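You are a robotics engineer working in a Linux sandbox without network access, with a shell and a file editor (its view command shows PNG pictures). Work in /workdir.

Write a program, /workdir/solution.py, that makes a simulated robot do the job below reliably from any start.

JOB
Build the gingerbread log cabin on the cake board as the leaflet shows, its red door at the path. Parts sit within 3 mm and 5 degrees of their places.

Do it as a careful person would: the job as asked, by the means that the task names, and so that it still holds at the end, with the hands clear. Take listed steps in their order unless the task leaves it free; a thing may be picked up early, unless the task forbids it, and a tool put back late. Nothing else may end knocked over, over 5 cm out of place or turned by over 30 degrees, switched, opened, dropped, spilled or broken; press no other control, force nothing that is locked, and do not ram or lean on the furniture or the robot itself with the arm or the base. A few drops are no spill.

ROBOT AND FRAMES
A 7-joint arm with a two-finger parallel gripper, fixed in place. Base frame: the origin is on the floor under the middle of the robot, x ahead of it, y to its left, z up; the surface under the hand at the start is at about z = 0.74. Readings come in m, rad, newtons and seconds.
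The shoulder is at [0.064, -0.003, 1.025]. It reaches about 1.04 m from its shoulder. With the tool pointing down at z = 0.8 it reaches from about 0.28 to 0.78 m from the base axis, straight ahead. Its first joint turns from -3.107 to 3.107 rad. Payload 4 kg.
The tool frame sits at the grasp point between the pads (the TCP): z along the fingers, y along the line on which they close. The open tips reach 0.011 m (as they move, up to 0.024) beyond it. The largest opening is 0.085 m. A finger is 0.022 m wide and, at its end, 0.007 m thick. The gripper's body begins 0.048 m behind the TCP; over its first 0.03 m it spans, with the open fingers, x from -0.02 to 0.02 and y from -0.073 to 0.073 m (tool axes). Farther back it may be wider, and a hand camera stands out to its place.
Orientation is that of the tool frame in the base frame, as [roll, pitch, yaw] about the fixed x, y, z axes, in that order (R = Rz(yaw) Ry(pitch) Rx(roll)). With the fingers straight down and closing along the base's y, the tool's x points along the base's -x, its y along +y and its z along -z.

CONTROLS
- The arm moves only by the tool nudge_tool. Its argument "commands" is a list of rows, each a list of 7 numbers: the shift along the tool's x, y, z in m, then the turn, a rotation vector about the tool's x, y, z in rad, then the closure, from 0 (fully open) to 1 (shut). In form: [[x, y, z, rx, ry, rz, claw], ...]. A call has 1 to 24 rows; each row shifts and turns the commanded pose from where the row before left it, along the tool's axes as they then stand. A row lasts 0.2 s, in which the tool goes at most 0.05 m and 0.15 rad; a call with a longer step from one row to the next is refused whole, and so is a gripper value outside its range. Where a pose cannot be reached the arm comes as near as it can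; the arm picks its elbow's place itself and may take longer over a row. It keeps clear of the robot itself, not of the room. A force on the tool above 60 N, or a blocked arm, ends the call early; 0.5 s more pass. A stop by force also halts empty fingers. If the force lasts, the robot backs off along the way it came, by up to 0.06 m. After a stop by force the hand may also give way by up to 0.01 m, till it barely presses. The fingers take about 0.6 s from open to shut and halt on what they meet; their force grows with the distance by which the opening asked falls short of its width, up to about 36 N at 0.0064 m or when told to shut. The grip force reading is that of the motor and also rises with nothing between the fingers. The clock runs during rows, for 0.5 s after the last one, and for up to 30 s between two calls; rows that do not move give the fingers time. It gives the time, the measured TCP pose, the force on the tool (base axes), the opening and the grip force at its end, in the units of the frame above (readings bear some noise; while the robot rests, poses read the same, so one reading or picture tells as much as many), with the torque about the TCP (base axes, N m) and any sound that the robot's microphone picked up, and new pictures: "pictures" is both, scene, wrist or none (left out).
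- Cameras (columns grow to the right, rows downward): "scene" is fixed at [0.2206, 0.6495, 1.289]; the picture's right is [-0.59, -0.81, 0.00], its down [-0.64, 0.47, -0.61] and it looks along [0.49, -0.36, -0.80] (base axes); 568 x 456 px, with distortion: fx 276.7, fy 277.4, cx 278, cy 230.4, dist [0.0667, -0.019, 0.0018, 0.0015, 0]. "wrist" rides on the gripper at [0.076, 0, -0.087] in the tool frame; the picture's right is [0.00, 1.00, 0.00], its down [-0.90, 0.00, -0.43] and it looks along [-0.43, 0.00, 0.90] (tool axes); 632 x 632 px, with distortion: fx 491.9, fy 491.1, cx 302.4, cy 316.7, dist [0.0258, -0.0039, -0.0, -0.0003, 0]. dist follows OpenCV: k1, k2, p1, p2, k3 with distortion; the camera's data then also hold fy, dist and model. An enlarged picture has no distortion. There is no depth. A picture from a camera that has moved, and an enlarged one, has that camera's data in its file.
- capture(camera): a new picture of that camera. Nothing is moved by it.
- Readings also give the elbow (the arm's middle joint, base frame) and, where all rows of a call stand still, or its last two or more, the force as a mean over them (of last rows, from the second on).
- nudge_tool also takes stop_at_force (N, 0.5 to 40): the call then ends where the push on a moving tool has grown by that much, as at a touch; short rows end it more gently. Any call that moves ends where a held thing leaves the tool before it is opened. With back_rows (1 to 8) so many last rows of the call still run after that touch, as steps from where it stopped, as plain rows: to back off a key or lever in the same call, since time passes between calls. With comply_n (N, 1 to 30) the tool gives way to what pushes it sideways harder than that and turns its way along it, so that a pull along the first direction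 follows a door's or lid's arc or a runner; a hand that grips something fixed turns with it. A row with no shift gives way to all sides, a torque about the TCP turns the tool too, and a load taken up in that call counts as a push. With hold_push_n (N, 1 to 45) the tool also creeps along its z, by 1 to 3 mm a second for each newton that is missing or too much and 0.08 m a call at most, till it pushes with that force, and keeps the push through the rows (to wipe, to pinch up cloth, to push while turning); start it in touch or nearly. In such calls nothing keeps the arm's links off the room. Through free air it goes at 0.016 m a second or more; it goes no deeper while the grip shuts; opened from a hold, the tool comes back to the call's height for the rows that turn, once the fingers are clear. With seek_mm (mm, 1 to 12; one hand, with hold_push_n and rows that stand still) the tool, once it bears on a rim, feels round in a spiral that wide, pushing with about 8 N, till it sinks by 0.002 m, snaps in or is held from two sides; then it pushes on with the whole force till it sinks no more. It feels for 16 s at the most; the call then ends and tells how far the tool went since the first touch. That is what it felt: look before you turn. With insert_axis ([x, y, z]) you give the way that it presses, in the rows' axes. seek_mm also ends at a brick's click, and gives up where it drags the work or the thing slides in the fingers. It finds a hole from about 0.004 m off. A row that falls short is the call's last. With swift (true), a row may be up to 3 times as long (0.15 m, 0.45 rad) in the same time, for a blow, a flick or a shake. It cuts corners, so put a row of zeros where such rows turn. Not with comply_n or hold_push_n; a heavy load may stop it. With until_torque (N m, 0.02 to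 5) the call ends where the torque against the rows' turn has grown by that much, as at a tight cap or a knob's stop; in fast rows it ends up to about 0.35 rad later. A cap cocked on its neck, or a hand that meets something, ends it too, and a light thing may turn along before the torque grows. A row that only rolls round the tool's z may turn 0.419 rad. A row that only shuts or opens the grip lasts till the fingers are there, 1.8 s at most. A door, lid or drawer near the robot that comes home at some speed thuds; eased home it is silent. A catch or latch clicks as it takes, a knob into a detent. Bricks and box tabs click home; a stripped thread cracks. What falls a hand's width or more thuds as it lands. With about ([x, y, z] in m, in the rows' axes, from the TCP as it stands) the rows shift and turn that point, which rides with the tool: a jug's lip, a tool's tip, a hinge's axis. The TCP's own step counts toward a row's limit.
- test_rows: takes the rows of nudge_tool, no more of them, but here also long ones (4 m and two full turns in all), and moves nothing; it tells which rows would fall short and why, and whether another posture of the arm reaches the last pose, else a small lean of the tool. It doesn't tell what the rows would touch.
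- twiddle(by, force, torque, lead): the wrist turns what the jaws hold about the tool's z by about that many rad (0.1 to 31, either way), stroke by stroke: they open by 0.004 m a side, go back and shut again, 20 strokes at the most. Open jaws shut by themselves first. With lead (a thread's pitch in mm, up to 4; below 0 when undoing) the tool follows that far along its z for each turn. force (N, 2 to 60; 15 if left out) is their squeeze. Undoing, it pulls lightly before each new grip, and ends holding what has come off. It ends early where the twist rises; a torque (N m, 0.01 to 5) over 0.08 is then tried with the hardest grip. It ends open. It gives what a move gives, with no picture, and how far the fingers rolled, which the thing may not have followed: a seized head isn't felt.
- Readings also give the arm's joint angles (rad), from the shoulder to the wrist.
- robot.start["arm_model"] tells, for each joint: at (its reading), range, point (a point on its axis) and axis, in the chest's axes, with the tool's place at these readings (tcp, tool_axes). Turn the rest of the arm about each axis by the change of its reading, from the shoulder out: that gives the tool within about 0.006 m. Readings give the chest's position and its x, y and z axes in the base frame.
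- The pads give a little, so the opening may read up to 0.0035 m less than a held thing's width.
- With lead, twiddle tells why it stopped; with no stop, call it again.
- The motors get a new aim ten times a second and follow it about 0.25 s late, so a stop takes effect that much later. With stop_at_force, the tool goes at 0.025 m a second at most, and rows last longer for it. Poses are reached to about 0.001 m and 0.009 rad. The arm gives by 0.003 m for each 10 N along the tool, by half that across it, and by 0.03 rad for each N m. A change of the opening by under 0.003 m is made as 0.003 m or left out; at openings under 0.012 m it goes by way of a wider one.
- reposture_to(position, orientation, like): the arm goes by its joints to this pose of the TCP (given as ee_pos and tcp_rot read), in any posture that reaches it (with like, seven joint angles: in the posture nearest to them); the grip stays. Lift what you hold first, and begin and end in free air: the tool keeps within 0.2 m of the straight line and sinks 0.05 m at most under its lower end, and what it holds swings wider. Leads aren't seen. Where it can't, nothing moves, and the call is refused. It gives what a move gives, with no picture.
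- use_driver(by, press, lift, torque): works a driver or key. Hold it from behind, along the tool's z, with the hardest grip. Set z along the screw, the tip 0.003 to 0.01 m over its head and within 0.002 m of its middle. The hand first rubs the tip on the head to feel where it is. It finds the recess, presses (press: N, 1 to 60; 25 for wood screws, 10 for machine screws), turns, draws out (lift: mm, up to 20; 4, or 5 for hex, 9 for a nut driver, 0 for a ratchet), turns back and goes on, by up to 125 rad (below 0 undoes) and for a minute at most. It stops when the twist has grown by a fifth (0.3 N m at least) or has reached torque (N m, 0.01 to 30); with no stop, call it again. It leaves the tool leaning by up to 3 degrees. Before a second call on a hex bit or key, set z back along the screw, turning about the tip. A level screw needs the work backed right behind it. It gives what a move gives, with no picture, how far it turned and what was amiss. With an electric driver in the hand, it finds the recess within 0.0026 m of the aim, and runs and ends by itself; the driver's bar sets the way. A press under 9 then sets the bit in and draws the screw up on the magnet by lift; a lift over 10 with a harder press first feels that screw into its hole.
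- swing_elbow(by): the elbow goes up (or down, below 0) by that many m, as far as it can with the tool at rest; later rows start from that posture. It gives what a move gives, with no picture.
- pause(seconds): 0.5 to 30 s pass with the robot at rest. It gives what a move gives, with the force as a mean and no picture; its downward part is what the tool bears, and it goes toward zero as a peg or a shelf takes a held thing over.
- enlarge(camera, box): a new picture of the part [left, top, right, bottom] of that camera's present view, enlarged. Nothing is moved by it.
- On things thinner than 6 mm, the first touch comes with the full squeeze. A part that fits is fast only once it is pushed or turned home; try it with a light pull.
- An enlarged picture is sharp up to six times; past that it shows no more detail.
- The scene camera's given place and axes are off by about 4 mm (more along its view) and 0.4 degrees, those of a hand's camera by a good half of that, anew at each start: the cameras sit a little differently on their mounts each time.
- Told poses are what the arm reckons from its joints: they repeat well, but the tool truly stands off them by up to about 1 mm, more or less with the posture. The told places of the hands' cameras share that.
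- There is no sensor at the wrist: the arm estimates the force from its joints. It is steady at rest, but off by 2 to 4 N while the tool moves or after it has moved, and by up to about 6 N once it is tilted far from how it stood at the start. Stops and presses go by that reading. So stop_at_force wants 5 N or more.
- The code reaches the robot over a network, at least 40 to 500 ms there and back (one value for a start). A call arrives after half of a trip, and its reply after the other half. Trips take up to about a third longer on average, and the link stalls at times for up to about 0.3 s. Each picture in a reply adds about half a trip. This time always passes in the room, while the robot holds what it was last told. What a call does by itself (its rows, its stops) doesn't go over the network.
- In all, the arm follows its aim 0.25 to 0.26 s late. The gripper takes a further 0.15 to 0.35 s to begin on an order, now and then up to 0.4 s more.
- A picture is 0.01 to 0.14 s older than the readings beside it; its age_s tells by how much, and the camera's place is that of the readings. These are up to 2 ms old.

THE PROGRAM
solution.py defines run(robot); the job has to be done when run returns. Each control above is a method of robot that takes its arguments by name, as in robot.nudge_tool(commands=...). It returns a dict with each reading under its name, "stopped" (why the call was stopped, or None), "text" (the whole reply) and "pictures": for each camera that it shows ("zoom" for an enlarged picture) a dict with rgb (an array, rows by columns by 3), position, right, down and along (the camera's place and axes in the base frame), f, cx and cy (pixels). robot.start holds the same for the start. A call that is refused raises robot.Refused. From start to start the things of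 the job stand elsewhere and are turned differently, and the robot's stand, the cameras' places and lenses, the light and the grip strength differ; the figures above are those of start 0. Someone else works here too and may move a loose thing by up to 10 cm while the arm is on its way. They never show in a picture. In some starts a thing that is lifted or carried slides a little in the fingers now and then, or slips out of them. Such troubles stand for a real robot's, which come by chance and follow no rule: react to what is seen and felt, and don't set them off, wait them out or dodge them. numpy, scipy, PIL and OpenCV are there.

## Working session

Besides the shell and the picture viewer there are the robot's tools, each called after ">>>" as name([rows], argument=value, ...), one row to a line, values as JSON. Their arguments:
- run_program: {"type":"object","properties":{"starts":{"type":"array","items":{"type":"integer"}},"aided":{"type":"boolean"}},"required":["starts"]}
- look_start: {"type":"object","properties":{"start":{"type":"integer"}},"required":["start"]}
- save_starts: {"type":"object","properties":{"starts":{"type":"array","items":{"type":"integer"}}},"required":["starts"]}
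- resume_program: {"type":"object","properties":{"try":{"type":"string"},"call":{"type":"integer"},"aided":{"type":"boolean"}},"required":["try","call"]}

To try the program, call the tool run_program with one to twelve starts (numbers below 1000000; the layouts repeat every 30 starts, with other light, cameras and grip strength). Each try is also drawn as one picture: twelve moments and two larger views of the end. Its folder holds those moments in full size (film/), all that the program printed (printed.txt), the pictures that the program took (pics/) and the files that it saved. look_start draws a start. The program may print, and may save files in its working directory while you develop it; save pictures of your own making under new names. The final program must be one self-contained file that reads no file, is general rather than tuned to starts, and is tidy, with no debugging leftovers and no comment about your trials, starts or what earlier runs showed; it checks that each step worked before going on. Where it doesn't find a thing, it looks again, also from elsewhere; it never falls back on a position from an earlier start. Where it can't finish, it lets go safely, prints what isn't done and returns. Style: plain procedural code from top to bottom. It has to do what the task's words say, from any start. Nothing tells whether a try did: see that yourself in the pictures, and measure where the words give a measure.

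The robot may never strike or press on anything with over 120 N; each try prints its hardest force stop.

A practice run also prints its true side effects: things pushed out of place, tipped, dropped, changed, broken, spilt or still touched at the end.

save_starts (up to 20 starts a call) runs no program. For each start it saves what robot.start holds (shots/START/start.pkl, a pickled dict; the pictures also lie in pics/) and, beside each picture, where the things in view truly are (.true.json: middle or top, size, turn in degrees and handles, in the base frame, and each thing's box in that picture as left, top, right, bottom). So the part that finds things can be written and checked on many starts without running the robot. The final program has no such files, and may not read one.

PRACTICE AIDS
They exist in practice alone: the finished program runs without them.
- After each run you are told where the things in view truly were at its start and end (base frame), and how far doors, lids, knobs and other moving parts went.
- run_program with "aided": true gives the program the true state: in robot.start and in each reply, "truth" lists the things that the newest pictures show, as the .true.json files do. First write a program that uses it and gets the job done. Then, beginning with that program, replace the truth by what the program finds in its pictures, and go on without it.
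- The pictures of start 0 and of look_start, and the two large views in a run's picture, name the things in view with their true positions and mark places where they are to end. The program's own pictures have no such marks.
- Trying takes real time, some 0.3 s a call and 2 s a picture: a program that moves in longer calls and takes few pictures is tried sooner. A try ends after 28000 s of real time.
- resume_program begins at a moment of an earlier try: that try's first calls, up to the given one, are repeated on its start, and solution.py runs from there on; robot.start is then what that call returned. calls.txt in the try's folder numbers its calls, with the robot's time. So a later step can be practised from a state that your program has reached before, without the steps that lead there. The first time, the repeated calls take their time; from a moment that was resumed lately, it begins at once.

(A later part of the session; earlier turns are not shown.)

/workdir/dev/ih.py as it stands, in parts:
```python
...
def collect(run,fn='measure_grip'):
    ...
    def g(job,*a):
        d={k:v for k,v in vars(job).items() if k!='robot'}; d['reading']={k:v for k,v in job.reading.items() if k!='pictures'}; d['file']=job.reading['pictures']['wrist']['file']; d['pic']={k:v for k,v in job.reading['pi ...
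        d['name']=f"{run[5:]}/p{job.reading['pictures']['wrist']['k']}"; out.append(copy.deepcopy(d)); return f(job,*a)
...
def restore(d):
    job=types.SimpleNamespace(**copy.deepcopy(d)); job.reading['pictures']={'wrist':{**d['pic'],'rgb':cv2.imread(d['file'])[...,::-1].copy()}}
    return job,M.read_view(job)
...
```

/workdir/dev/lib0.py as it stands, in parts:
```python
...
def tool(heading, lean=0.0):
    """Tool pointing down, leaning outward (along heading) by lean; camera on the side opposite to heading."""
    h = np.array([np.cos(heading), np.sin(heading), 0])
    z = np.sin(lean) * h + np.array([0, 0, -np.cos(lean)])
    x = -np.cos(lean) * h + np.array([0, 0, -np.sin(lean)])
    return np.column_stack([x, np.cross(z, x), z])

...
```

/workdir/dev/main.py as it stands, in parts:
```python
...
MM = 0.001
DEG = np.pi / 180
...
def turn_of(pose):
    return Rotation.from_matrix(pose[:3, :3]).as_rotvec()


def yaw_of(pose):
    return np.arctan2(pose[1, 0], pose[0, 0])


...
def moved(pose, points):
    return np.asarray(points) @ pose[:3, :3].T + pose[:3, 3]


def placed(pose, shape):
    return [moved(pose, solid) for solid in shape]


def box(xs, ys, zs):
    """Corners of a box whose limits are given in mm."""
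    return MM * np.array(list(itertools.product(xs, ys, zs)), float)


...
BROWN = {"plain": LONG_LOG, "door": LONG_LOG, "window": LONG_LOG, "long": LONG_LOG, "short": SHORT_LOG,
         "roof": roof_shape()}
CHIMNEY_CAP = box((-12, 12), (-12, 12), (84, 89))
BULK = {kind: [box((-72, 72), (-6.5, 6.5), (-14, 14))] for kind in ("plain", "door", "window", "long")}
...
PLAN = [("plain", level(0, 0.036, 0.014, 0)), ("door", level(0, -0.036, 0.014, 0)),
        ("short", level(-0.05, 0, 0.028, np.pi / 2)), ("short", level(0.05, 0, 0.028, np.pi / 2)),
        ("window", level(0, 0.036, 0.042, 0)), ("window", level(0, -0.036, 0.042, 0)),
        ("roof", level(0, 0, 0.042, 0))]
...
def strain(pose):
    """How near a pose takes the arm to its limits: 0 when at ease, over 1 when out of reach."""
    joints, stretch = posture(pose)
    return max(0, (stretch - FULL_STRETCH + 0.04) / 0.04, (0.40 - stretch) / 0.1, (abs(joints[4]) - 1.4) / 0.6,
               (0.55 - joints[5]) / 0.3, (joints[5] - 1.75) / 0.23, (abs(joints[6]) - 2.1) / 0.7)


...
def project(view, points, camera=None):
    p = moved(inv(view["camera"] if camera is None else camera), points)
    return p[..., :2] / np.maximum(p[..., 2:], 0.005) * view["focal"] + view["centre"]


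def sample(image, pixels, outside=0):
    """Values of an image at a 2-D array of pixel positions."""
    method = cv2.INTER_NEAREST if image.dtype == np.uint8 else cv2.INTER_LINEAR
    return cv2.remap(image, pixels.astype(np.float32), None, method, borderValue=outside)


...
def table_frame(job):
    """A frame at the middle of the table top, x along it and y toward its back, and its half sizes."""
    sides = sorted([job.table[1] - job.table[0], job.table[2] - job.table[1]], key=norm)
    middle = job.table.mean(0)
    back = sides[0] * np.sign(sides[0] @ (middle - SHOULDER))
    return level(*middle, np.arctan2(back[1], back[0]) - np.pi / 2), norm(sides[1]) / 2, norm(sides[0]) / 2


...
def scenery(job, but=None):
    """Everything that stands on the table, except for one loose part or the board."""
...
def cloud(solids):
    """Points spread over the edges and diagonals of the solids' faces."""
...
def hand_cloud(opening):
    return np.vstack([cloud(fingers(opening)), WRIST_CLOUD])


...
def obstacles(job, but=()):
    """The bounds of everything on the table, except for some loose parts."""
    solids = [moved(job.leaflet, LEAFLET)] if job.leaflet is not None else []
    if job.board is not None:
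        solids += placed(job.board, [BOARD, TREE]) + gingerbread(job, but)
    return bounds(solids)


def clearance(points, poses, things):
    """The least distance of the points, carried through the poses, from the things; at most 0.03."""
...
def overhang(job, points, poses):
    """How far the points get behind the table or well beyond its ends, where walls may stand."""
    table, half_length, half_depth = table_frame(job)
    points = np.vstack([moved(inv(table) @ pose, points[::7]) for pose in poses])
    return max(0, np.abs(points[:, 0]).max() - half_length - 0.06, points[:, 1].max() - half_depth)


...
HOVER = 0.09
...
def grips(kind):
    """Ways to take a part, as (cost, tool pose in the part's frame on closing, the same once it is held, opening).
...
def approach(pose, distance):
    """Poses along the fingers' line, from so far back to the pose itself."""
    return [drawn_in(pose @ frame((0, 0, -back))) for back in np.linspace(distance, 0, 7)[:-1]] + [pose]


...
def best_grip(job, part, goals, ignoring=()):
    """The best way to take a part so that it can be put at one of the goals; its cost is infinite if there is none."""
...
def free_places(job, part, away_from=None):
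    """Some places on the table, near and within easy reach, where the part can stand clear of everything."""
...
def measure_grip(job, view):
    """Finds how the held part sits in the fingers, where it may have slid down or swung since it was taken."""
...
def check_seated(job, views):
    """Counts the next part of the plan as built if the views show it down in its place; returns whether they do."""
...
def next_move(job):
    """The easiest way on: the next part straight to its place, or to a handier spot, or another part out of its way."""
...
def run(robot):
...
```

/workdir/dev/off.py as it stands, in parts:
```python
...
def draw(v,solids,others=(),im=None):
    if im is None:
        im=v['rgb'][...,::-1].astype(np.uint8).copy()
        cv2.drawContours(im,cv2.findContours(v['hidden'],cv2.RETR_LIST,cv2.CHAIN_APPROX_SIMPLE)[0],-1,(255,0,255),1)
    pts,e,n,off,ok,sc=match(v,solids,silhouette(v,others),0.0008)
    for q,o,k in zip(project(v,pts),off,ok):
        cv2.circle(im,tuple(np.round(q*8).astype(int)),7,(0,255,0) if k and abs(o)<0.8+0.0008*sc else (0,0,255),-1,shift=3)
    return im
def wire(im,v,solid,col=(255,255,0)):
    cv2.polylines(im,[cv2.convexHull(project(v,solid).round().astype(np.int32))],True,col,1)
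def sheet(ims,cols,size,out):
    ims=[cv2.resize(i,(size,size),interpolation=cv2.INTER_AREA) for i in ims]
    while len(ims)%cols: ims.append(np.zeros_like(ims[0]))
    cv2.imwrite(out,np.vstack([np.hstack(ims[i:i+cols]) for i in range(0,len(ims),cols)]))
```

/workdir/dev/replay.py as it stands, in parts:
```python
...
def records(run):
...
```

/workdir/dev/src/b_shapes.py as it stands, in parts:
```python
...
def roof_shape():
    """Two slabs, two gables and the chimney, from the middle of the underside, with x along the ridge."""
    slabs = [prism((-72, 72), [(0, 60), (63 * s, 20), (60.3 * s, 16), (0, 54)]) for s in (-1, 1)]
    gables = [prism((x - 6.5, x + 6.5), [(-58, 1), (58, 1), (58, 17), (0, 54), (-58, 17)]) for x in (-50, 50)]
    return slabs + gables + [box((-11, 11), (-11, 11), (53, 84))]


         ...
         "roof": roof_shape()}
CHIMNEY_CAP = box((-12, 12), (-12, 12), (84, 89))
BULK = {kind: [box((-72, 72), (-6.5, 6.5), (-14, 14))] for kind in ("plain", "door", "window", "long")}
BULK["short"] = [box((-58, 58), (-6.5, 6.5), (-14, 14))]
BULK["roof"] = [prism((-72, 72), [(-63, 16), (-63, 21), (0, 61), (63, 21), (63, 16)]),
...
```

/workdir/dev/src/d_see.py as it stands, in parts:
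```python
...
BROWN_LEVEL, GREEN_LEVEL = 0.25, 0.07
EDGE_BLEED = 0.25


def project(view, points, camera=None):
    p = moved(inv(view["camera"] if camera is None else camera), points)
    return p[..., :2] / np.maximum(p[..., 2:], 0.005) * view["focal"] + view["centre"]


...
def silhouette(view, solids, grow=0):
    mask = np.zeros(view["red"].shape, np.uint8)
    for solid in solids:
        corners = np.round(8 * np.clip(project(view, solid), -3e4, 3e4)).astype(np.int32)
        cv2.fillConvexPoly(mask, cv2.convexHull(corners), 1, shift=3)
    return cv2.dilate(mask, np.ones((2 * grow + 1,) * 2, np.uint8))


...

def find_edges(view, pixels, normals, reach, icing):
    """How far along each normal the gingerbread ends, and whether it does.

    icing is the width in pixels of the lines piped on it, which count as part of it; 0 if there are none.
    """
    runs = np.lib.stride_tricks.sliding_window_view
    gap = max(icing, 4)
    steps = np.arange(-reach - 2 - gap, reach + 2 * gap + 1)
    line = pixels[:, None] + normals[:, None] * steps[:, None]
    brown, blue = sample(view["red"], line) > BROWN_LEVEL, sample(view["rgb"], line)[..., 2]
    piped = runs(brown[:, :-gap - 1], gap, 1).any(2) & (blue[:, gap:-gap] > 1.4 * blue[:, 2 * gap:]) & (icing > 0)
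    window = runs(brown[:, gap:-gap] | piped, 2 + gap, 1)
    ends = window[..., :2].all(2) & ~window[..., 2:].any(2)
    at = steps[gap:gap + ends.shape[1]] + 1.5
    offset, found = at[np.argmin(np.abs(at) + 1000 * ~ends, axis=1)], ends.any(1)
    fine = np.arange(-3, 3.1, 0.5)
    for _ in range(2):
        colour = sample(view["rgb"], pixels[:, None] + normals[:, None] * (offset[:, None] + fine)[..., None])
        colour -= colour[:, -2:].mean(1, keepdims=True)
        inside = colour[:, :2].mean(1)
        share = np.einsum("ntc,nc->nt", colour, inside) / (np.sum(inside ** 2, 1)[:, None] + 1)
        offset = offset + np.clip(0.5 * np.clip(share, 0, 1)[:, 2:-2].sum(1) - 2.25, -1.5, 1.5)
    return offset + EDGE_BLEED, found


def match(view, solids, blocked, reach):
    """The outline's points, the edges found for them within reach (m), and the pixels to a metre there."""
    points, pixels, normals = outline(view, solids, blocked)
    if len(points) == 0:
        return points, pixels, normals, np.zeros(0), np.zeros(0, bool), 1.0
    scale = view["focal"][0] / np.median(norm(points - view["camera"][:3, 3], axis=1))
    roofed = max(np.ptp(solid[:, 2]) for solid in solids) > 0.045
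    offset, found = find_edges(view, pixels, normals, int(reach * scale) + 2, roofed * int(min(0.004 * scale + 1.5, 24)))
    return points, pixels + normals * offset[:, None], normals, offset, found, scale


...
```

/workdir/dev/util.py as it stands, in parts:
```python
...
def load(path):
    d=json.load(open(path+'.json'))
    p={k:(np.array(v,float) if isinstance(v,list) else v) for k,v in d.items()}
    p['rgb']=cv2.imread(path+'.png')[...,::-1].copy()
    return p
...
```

View /workdir/dev/a.png

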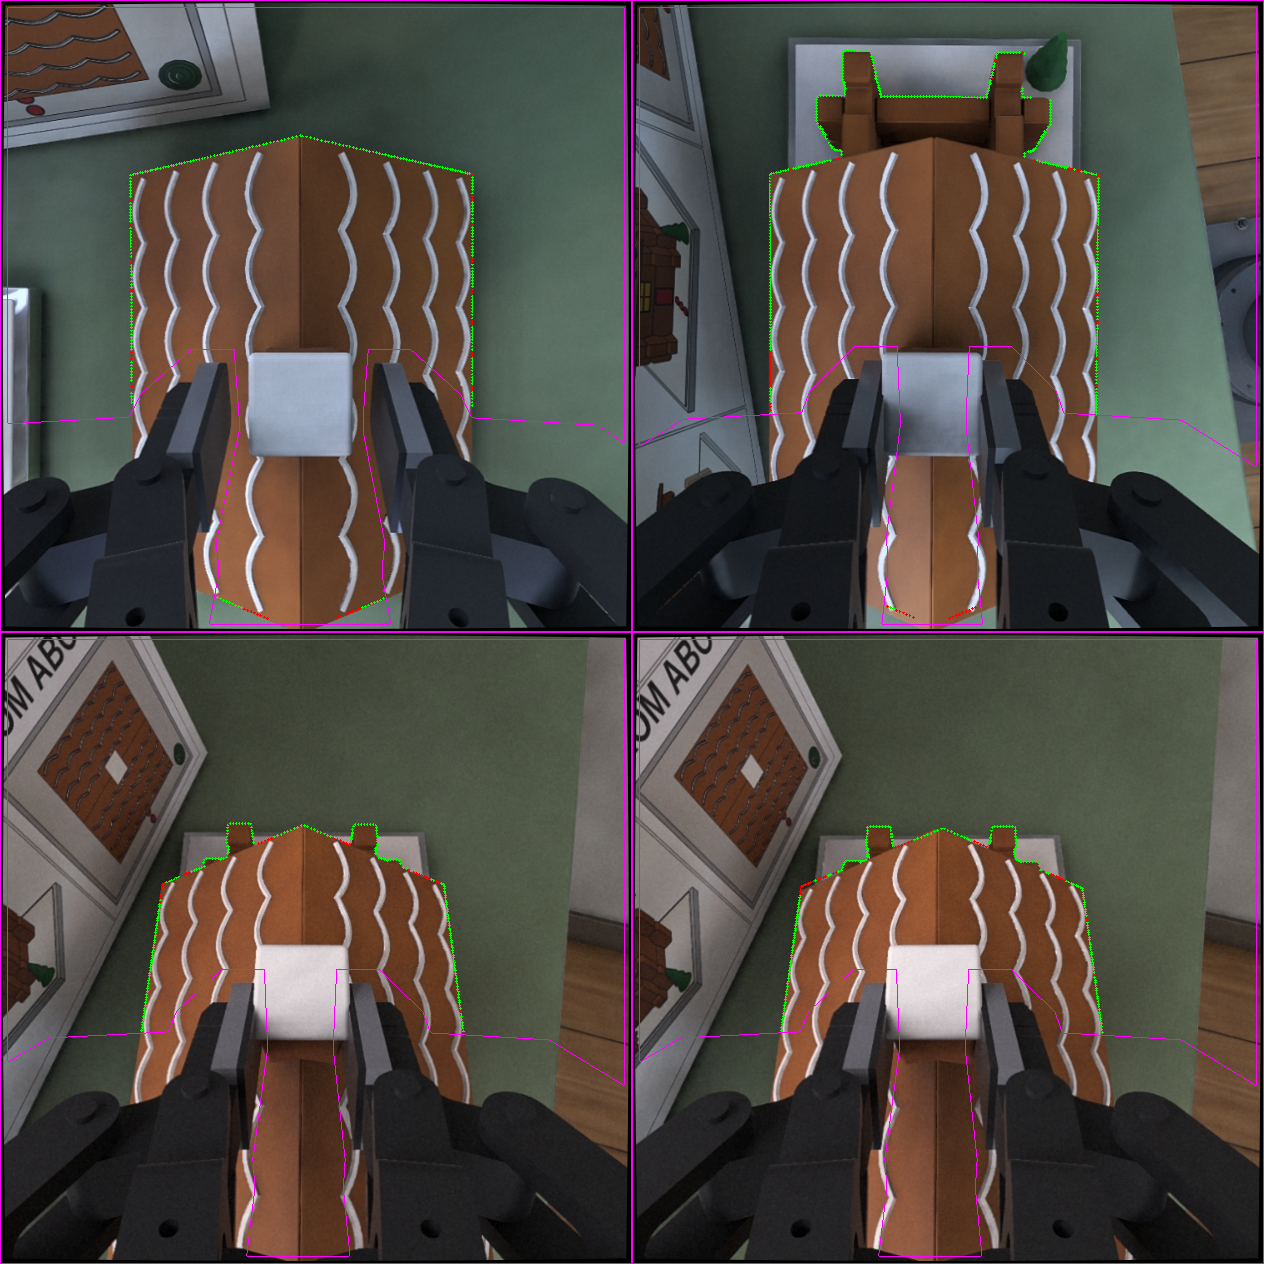

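```bash
cd /workdir; cat > dev/t18.py <<'EOF'
import sys; sys.path.insert(0,'/workdir/dev')
from ih import *
ims=[]
for s in sys.argv[1:]:
    d=pickle.load(open(f'runs/{s}/check_seated.pkl','rb'))[-1]
    job,view=restore(d)
    place=job.board@PLAN[6][1]
    im=draw(view,placed(place,BROWN['roof']),scenery(job)+placed(place,[CHIMNEY_CAP]))
    wire(im,view,moved(place,CHIMNEY_CAP))
    ims.append(cv2.resize(im[40:460,100:520],(640,640),interpolation=cv2.INTER_CUBIC))
sheet(ims,2,640,'dev/a.png')
EOF
cat dev/ih.py dev/par.sh
```

```text
"""collects (job, view) at each measure_grip call of the given runs, by replaying their own code"""
import sys; sys.path.insert(0,'/workdir/dev')
from replay import *
import copy
def collect(run,fn='measure_grip'):
    out=[]; G={'_REPLAY':1,'_LOGNAME':'/dev/null','__name__':'x'}
    exec(compile(open(f'{run}/solution.py').read(),'solution','exec'),G)
    f=G[fn]; rv=G['read_view']
    def read_view(job):
        v=rv(job); v['k']=job.reading['pictures']['wrist']['k']; return v
    def g(job,*a):
        d={k:v for k,v in vars(job).items() if k!='robot'}; d['reading']={k:v for k,v in job.reading.items() if k!='pictures'}; d['file']=job.reading['pictures']['wrist']['file']; d['pic']={k:v for k,v in job.reading['pictures']['wrist'].items() if k!='rgb'}
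        d['name']=f"{run[5:]}/p{job.reading['pictures']['wrist']['k']}"; out.append(copy.deepcopy(d)); return f(job,*a)
    G[fn]=g; G['read_view']=read_view
    try: G['run'](Fake(run))
    except (End,RuntimeError): pass
    return out
def restore(d):
    job=types.SimpleNamespace(**copy.deepcopy(d)); job.reading['pictures']={'wrist':{**d['pic'],'rgb':cv2.imread(d['file'])[...,::-1].copy()}}
    return job,M.read_view(job)
if __name__=='__main__':
    for run in sys.argv[2:]: pickle.dump(collect(run,sys.argv[1]),open(f'{run}/{sys.argv[1]}.pkl','wb'))
# par.sh FN runs... : collect states at FN
fn=$1; shift; printf '%s\n' "$@" | OMP_NUM_THREADS=1 OPENBLAS_NUM_THREADS=1 xargs -P2 -n1 python3 /workdir/dev/ih.py $fn >/dev/null
```

```bash
cd /workdir; nproc; python3 - <<'EOF'
p='dev/ih.py'; s=open(p).read()
s=s.replace('''def collect(run,fn='measure_grip'):
    out=[]; G=''','''def collect(run,fns):
    out={fn:[] for fn in fns}; G=''')
s=s.replace("f=G[fn]; rv=G['read_view']","rv=G['read_view']")
s=s.replace('''    def g(job,*a):
''','''    def g(fn,f,job,*a):
''')
s=s.replace('''out.append(copy.deepcopy(d)); return f(job,*a)
    G[fn]=g; G['read_view']=read_view''','''d['truth']=job.reading.get('truth'); out[fn].append(copy.deepcopy(d)); return f(job,*a)
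    import functools
    for fn in fns: G[fn]=functools.partial(g,fn,G[fn])
    G['read_view']=read_view''')
s=s.replace('''    for run in sys.argv[2:]: pickle.dump(collect(run,sys.argv[1]),open(f'{run}/{sys.argv[1]}.pkl','wb'))''','''    for run in sys.argv[2:]:
        for fn,o in collect(run,sys.argv[1].split(',')).items(): pickle.dump(o,open(f'{run}/{fn}.pkl','wb'))''')
s=s.replace("d['file']=job.reading['pictures']['wrist']['file']; d['pic']={k:v for k,v in job.reading['pictures']['wrist'].items() if k!='rgb'}","pic=job.reading['pictures'].get('wrist',{}); d['file']=pic.get('file'); d['pic']={k:v for k,v in pic.items() if k!='rgb'}")
s=s.replace("""d['name']=f"{run[5:]}/p{job.reading['pictures']['wrist']['k']}";""","""d['name']=f"{run[5:]}/p{pic.get('k')}";""")
open(p,'w').write(s)
EOF
time sh dev/par.sh measure_grip,check_seated,next_move runs/015_start*; python3 dev/t18.py 015_start0 015_start1 015_start5 015_start14
```

```text
2
real	2m13.707s
user	4m14.266s
sys	0m1.965s
```

View /workdir/dev/a.png

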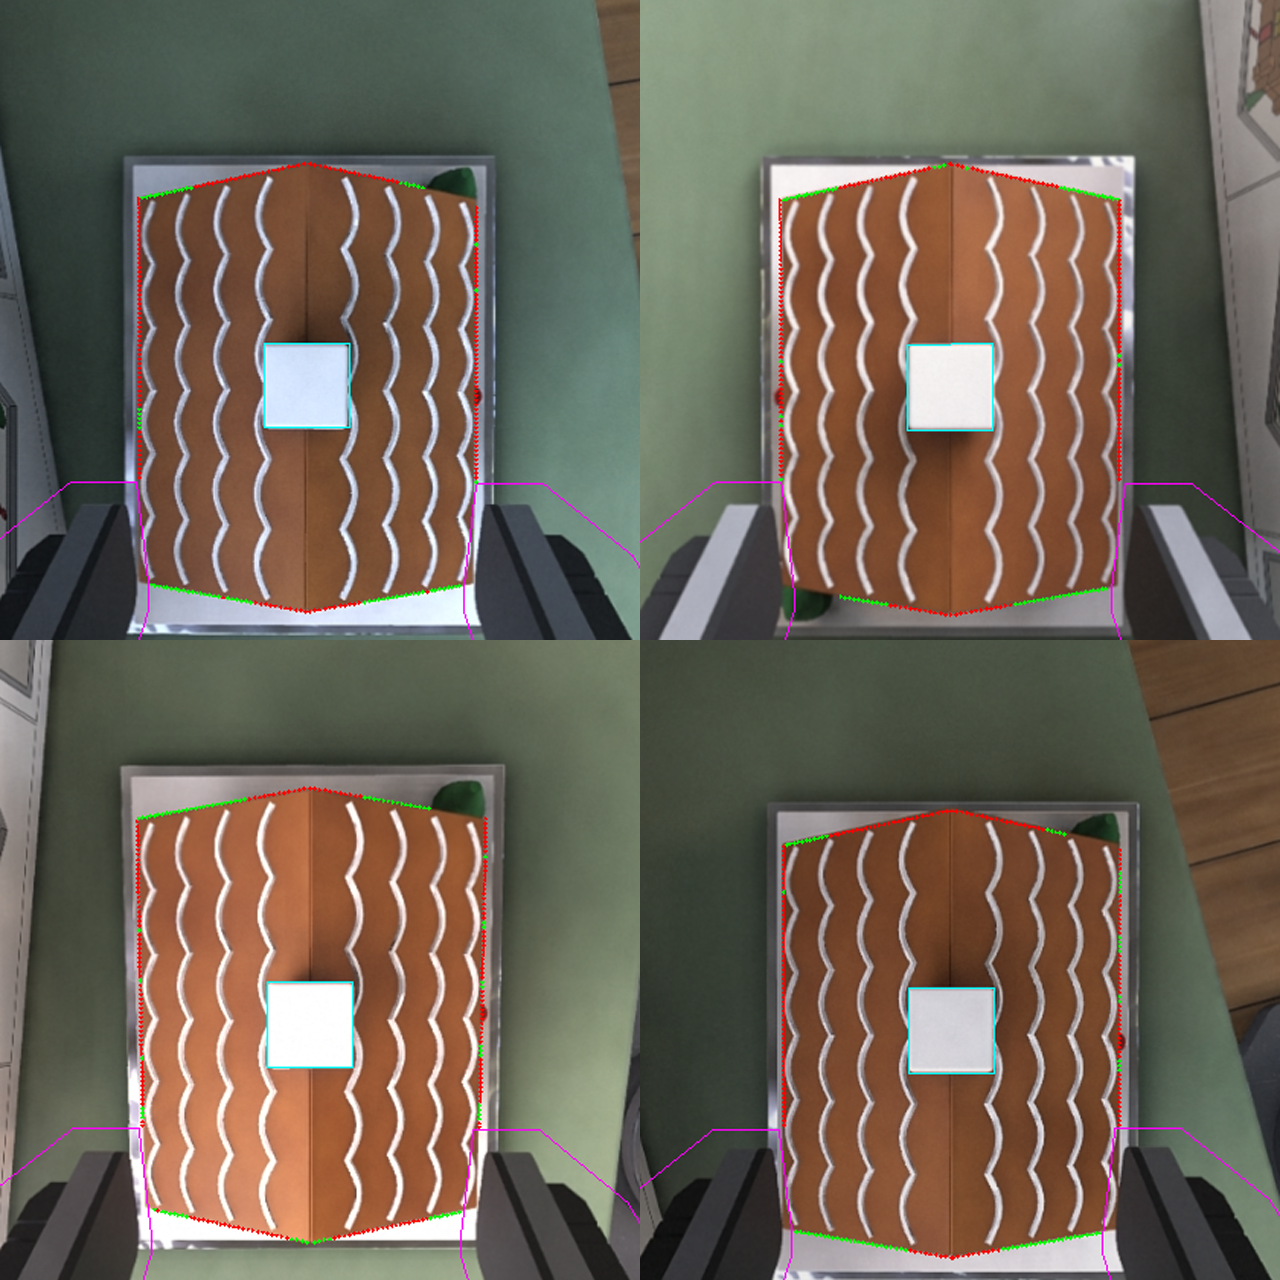

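```bash
cd /workdir; cat > dev/t19.py <<'EOF'
import sys; sys.path.insert(0,'/workdir/dev')
from ih import *
ims=[]
for s in sys.argv[1:]:
    d=pickle.load(open(f'runs/{s}/check_seated.pkl','rb'))[-1]
    job,view=restore(d)
    place=job.board@PLAN[6][1]
    for sg in (-1,1):
        X,Y=np.meshgrid(np.arange(-80,80,.125),np.arange(48,68,.125))
        P=np.dstack([X,sg*Y,60-Y*40/63])*MM
        im=sample(view['rgb'],project(view,moved(place,P)))[...,::-1].astype(np.uint8).copy()
        for x in range(-80,80,10): cv2.line(im,((x+80)*8,150),((x+80)*8,160),(0,255,255) if x else (0,0,255),1)
        cv2.line(im,(0,120),(50,120),(0,255,255),1)
        ims.append(im)
cv2.imwrite('dev/a.png',np.vstack(ims))
EOF
python3 dev/t19.py 015_start0 015_start5
```

```text
(no output)
```

View /workdir/dev/a.png

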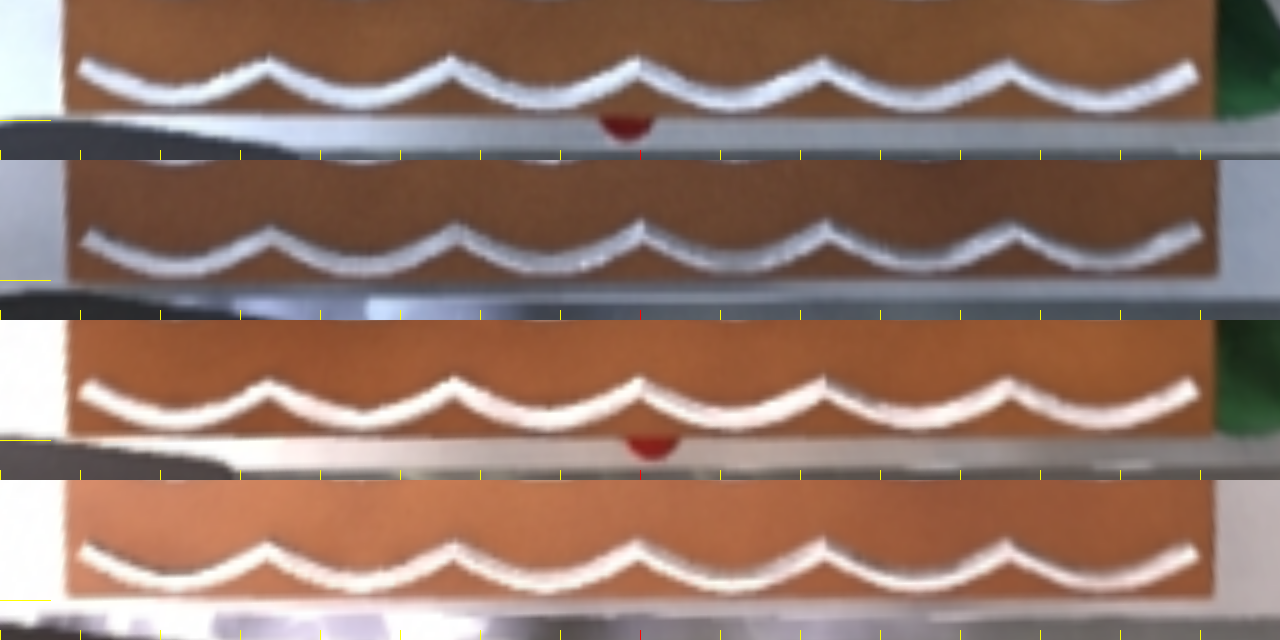

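```bash
cd /workdir; cat > dev/t20.py <<'EOF'
import sys; sys.path.insert(0,'/workdir/dev')
from ih import *
ims=[]
for a in sys.argv[1:]:
    s,k=a.split('/p')
    d=[d for d in pickle.load(open(f'runs/{s}/measure_grip.pkl','rb')) if d['name']==a][0]
    job,view=restore(d)
    P=job.tool@job.held['taken']
    t=d['truth']; t=t['things'] if isinstance(t,dict) else t
    th=min(t,key=lambda x:norm(np.array(x['centre'])-P[:3,3])); print(a,P[:3,:3].T@(np.array(th['centre'])-P[:3,3])*1000,th['tilt'],th['yaw'],yaw_of(P)/DEG, 'width',job.reading['grip_width'],job.held['width'])
    ims.append(draw(view,placed(P,BROWN[job.held['kind']]),scenery(job,job.held)))
sheet(ims,len(ims),420 if len(ims)>2 else 632,'dev/a.png')
EOF
python3 dev/t20.py 015_start9/p41 015_start11/p26 015_start14/p27; grep -B3 "cannot be made" runs/015_start{9,11,14}/log.txt | cut -c20-200
```

```text
015_start9/p41 [-1.5388 -0.0849  1.1725] 0 48.0 -131.8832206866075 width 0.0124 0.0124
015_start11/p26 [-1.526   0.5943  1.4154] 0 -152.0 -152.39331192246058 width 0.0124 0.0128
015_start14/p27 [-1.9357  0.3247  1.6547] 0 -150.0 -149.98699498027784 width 0.0123 0.0123
.txt-[ 78/p38  140s] == next 5 window final cost 2.2 pitch -20 skew [-0.  0.  0.] open 29
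.txt-[ 80/p39  142s]   changes 0 mm2 401/1
.txt-[ 84/p40  145s]   picked: moved [1.3 1.  0. ] off plan [-0.3  0.  -0. ]mm [-0.   0.1  0. ]deg width 0.0124 0.0124 force 14.7 [0.1, -0.5, -2.1] 375/0
.txt:[ 86/p41  150s] RAISED in measure_grip : the window part cannot be made out in the fingers

g.txt-[ 49/p23   91s] == next 3 short final cost 2.8 pitch -25 skew [ 0. -0. -0.] open 29
g.txt-[ 51/p24   94s]   changes 0 mm2 323/0
g.txt-[ 55/p25   97s]   picked: moved [-0.5  0.3  0. ] off plan [-1.4  0.  -1.1]mm [ 0.  0. -0.]deg width 0.0128 0.0124 force 14.1 [0.3, -0.6, -1.3] 308/0
g.txt:[ 57/p26  102s] RAISED in measure_grip : the short part cannot be made out in the fingers

g.txt-[ 61/p24  140s] == next 3 short final cost 3.6 pitch -25 skew [ 0. -0. -0.] open 29
g.txt-[ 63/p25  142s]   changes 0 mm2 316/0
g.txt-[ 67/p26  145s]   picked: moved [1.6 0.4 0. ] off plan [-0.2  0.   0.9]mm [-0.   0.3 -0. ]deg width 0.0123 0.0123 force 16.5 [0.5, -0.2, -1.7] 310/0
g.txt:[ 69/p27  150s] RAISED in measure_grip : the short part cannot be made out in the fingers
```

View /workdir/dev/a.png

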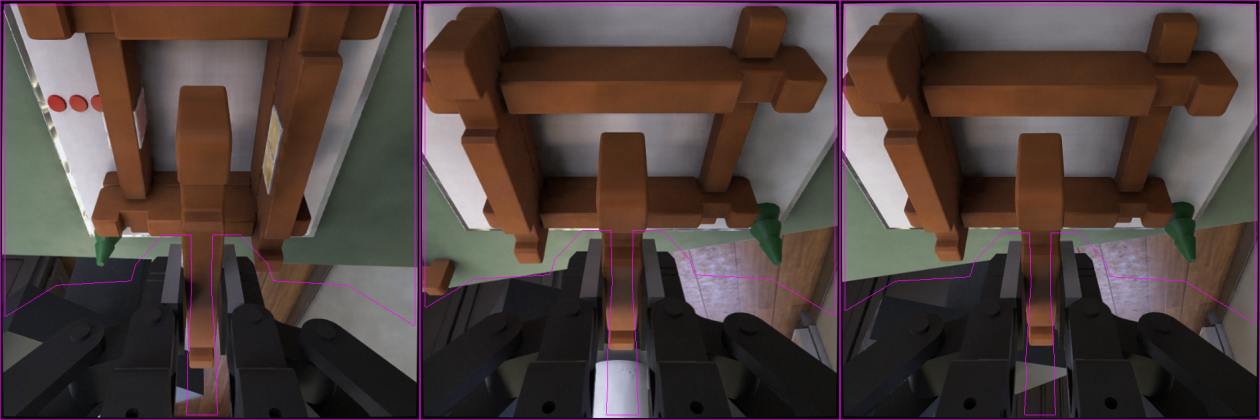

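```bash
cd /workdir; python3 - <<'EOF'
p='dev/src/d_see.py'; s=open(p).read()
s=s.replace('''EDGE_BLEED = 0.25
''','''EDGE_BLEED = 0.25
NEAREST = 0.015
''')
s=s.replace("np.maximum(p[..., 2:], 0.005)","np.maximum(p[..., 2:], NEAREST)")
s=s.replace('''    mask = np.zeros(view["red"].shape, np.uint8)
    for solid in solids:
        corners = np.round(8 * np.clip(project(view, solid), -3e4, 3e4)).astype(np.int32)
        cv2.fillConvexPoly(mask, cv2.convexHull(corners), 1, shift=3)
''','''    """The pixels that the solids cover, as far as they lie before the camera."""
    mask = np.zeros(view["red"].shape, np.uint8)
    for solid in solids:
        depth = (solid - view["camera"][:3, 3]) @ view["camera"][:3, 2] - NEAREST
        cuts = [(solid[a] * depth[b] - solid[b] * depth[a]) / (depth[b] - depth[a])
                for a, b in itertools.product(np.flatnonzero(depth <= 0), np.flatnonzero(depth > 0))]
        if depth.max() > 0:
            corners = np.round(8 * project(view, [*solid[depth > 0], *cuts])).astype(np.int32)
            cv2.fillConvexPoly(mask, cv2.convexHull(corners), 1, shift=3)
''')
a=s.index('def find_edges'); b=s.index('    fine = np.arange')
s=s[:a]+'''def find_edges(view, pixels, normals, reach):
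    """How far along each normal the gingerbread ends, within so many pixels, and whether it does."""
    steps = np.arange(-reach - 2, reach + 5)
    brown = sample(view["red"], pixels[:, None] + normals[:, None] * steps[:, None]) > BROWN_LEVEL
    window = np.lib.stride_tricks.sliding_window_view(brown, 6, 1)
    ends = window[..., :2].all(2) & ~window[..., 2:].any(2)
    at = steps[:ends.shape[1]] + 1.5
    offset, found = at[np.argmin(np.abs(at) + 1000 * ~ends, axis=1)], ends.any(1)
'''+s[b:]
s=s.replace('''    roofed = max(np.ptp(solid[:, 2]) for solid in solids) > 0.045
    offset, found = find_edges(view, pixels, normals, int(reach * scale) + 2, roofed * int(min(0.004 * scale + 1.5, 24)))
''','''    offset, found = find_edges(view, pixels, normals, int(reach * scale) + 2)
''')
open(p,'w').write(s)
p='dev/src/b_shapes.py'; s=open(p).read()
s=s.replace("[(0, 60), (63 * s, 20), (60.3 * s, 16), (0, 54)]","[(0, 60), (62.6 * s, 20.3), (60 * s, 16), (0, 54)]")
s=s.replace('''CHIMNEY_CAP = box((-12, 12), (-12, 12), (84, 89))
''','''CHIMNEY_CAP = box((-12, 12), (-12, 12), (84, 89))
EAVES_ICING = [box((x - 6.5, x + 6.5), (58 * s, 67 * s), (19, 23)) for x in np.linspace(-58, 58, 6) for s in (-1, 1)]
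''')
open(p,'w').write(s)
EOF
cat > dev/t21.py <<'EOF'
import sys; sys.path.insert(0,'/workdir/dev')
from replay import *
run=sys.argv[1]; rec=records(run); ks=[int(a) for a in sys.argv[2:]]
ims=[cv2.imread(r[2]['pictures']['wrist']['file']) for r in rec if r[2]['pictures'].get('wrist',{}).get('k') in ks]
sheet(ims,min(len(ims),3),420,'dev/a.png')
EOF
head -3 runs/015_start13/log.txt | cut -c1-300; python3 dev/t21.py runs/015_start13 1 2 3 27 28 29
```

```text
[ 10/p 7   18s] study 3 views board [573.3 127.6 750.6]mm [  0.    0.  121.5]deg mount [ 0.9  3.1 -1.8]mm [0.1 0.  0. ]deg 1397/5
[ 17/p11   48s] survey built 0 roof [804.1  -6.5] 144; plain [711.  -82.7] 151; window [330.8 263.7] 154; window [468.9 395.1] 143; door [360.3 327. ] 142; short [955.3  44.9] -3; plain [197.8 384.8] 171
[ 17/p11   52s] == next 0 plain final cost 0.6 pitch 0 skew [0. 0. 0.] open 29
```

View /workdir/dev/a.png

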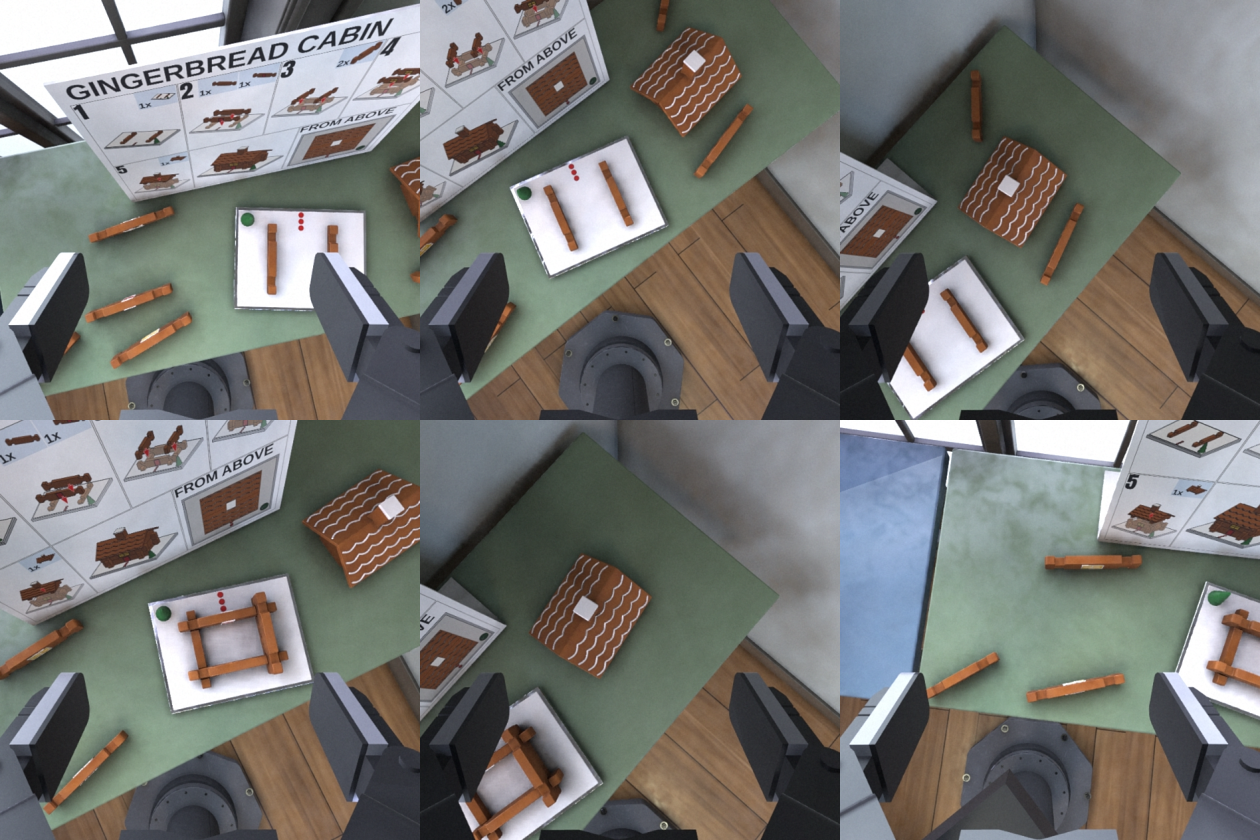

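```bash
cd /workdir; cat > dev/t22.py <<'EOF'
import sys; sys.path.insert(0,'/workdir/dev')
from ih import *
import collections
d=pickle.load(open(f'runs/015_start4/next_move.pkl','rb'))[3]
job=types.SimpleNamespace(**d)
part=[p for p in job.parts if p['kind']=='short'][0]; roof=job.parts[0]
print(part['pose'][:3,3], table_frame(job)[1:], moved(inv(table_frame(job)[0]),part['pose'][:3,3]))
for ign in ([],[roof]):
    things=obstacles(job,[part]+ign); C=collections.Counter(); rows=[]
    for cost,closing,held,opening in grips('short'):
        tool=part['pose']@closing
        if strain(tool)>1: C['strain']+=1; continue
        poses=approach(tool,HOVER); pts=hand_cloud(opening)
        e=max(map(strain,poses)); gap=clearance(pts,poses,things); low=moved(tool,pts)[:,2].min()-job.height
        sw=clearance(cloud(BULK['short']),[tool@inv(held)],things)
        C['effort' if e>1 else 'gap' if gap<.003 else 'low' if low<.002 else 'swing' if sw<.004 else 'ok']+=1
        if e<=1 and gap>=.003 and low>=.002: rows.append((cost,e,gap*1000,overhang(job,pts,poses)*1000,sw*1000,*(turn_of(closing@inv(held))/DEG),np.degrees(np.arccos(-held[2,2]))*np.sign(held[2,0])))
    print(C); print(np.array(sorted(rows)[:6]).round(1))
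w=best_grip(job,roof,free_places(job,roof,part['pose'])); print('roof',w['cost'],len(w['goals']), len(free_places(job,part)))
w=best_grip(job,part,free_places(job,part),[roof]); print('short',w['cost'])
EOF
python3 dev/t22.py
```

```text
[0.9149 0.026  0.7537] (np.float64(0.4900250651956549), np.float64(0.2068287364473448)) [0.3796 0.0441 0.0137]
Counter({'strain': 4221, 'gap': 612, 'effort': 27})
[]
Counter({'strain': 4221, 'ok': 349, 'low': 263, 'effort': 27})
[[ 1.2  1.  30.   0.  30.   0.   0.   0.  50. ]
 [ 1.4  0.9 30.   0.  30.   0.  -0.   0.  55. ]
 [ 1.4  1.  30.   0.  30.   0.   0.   0.  50. ]
 [ 1.5  0.8 30.   0.  30.   0.  -0.   0.  60. ]
 [ 1.5  0.9 30.   0.  30.   0.  -0.   0.  55. ]
 [ 1.7  0.8 30.   0.  30.   0.  -0.   0.  60. ]]
roof inf 0 24
short 2.152888036871303
```

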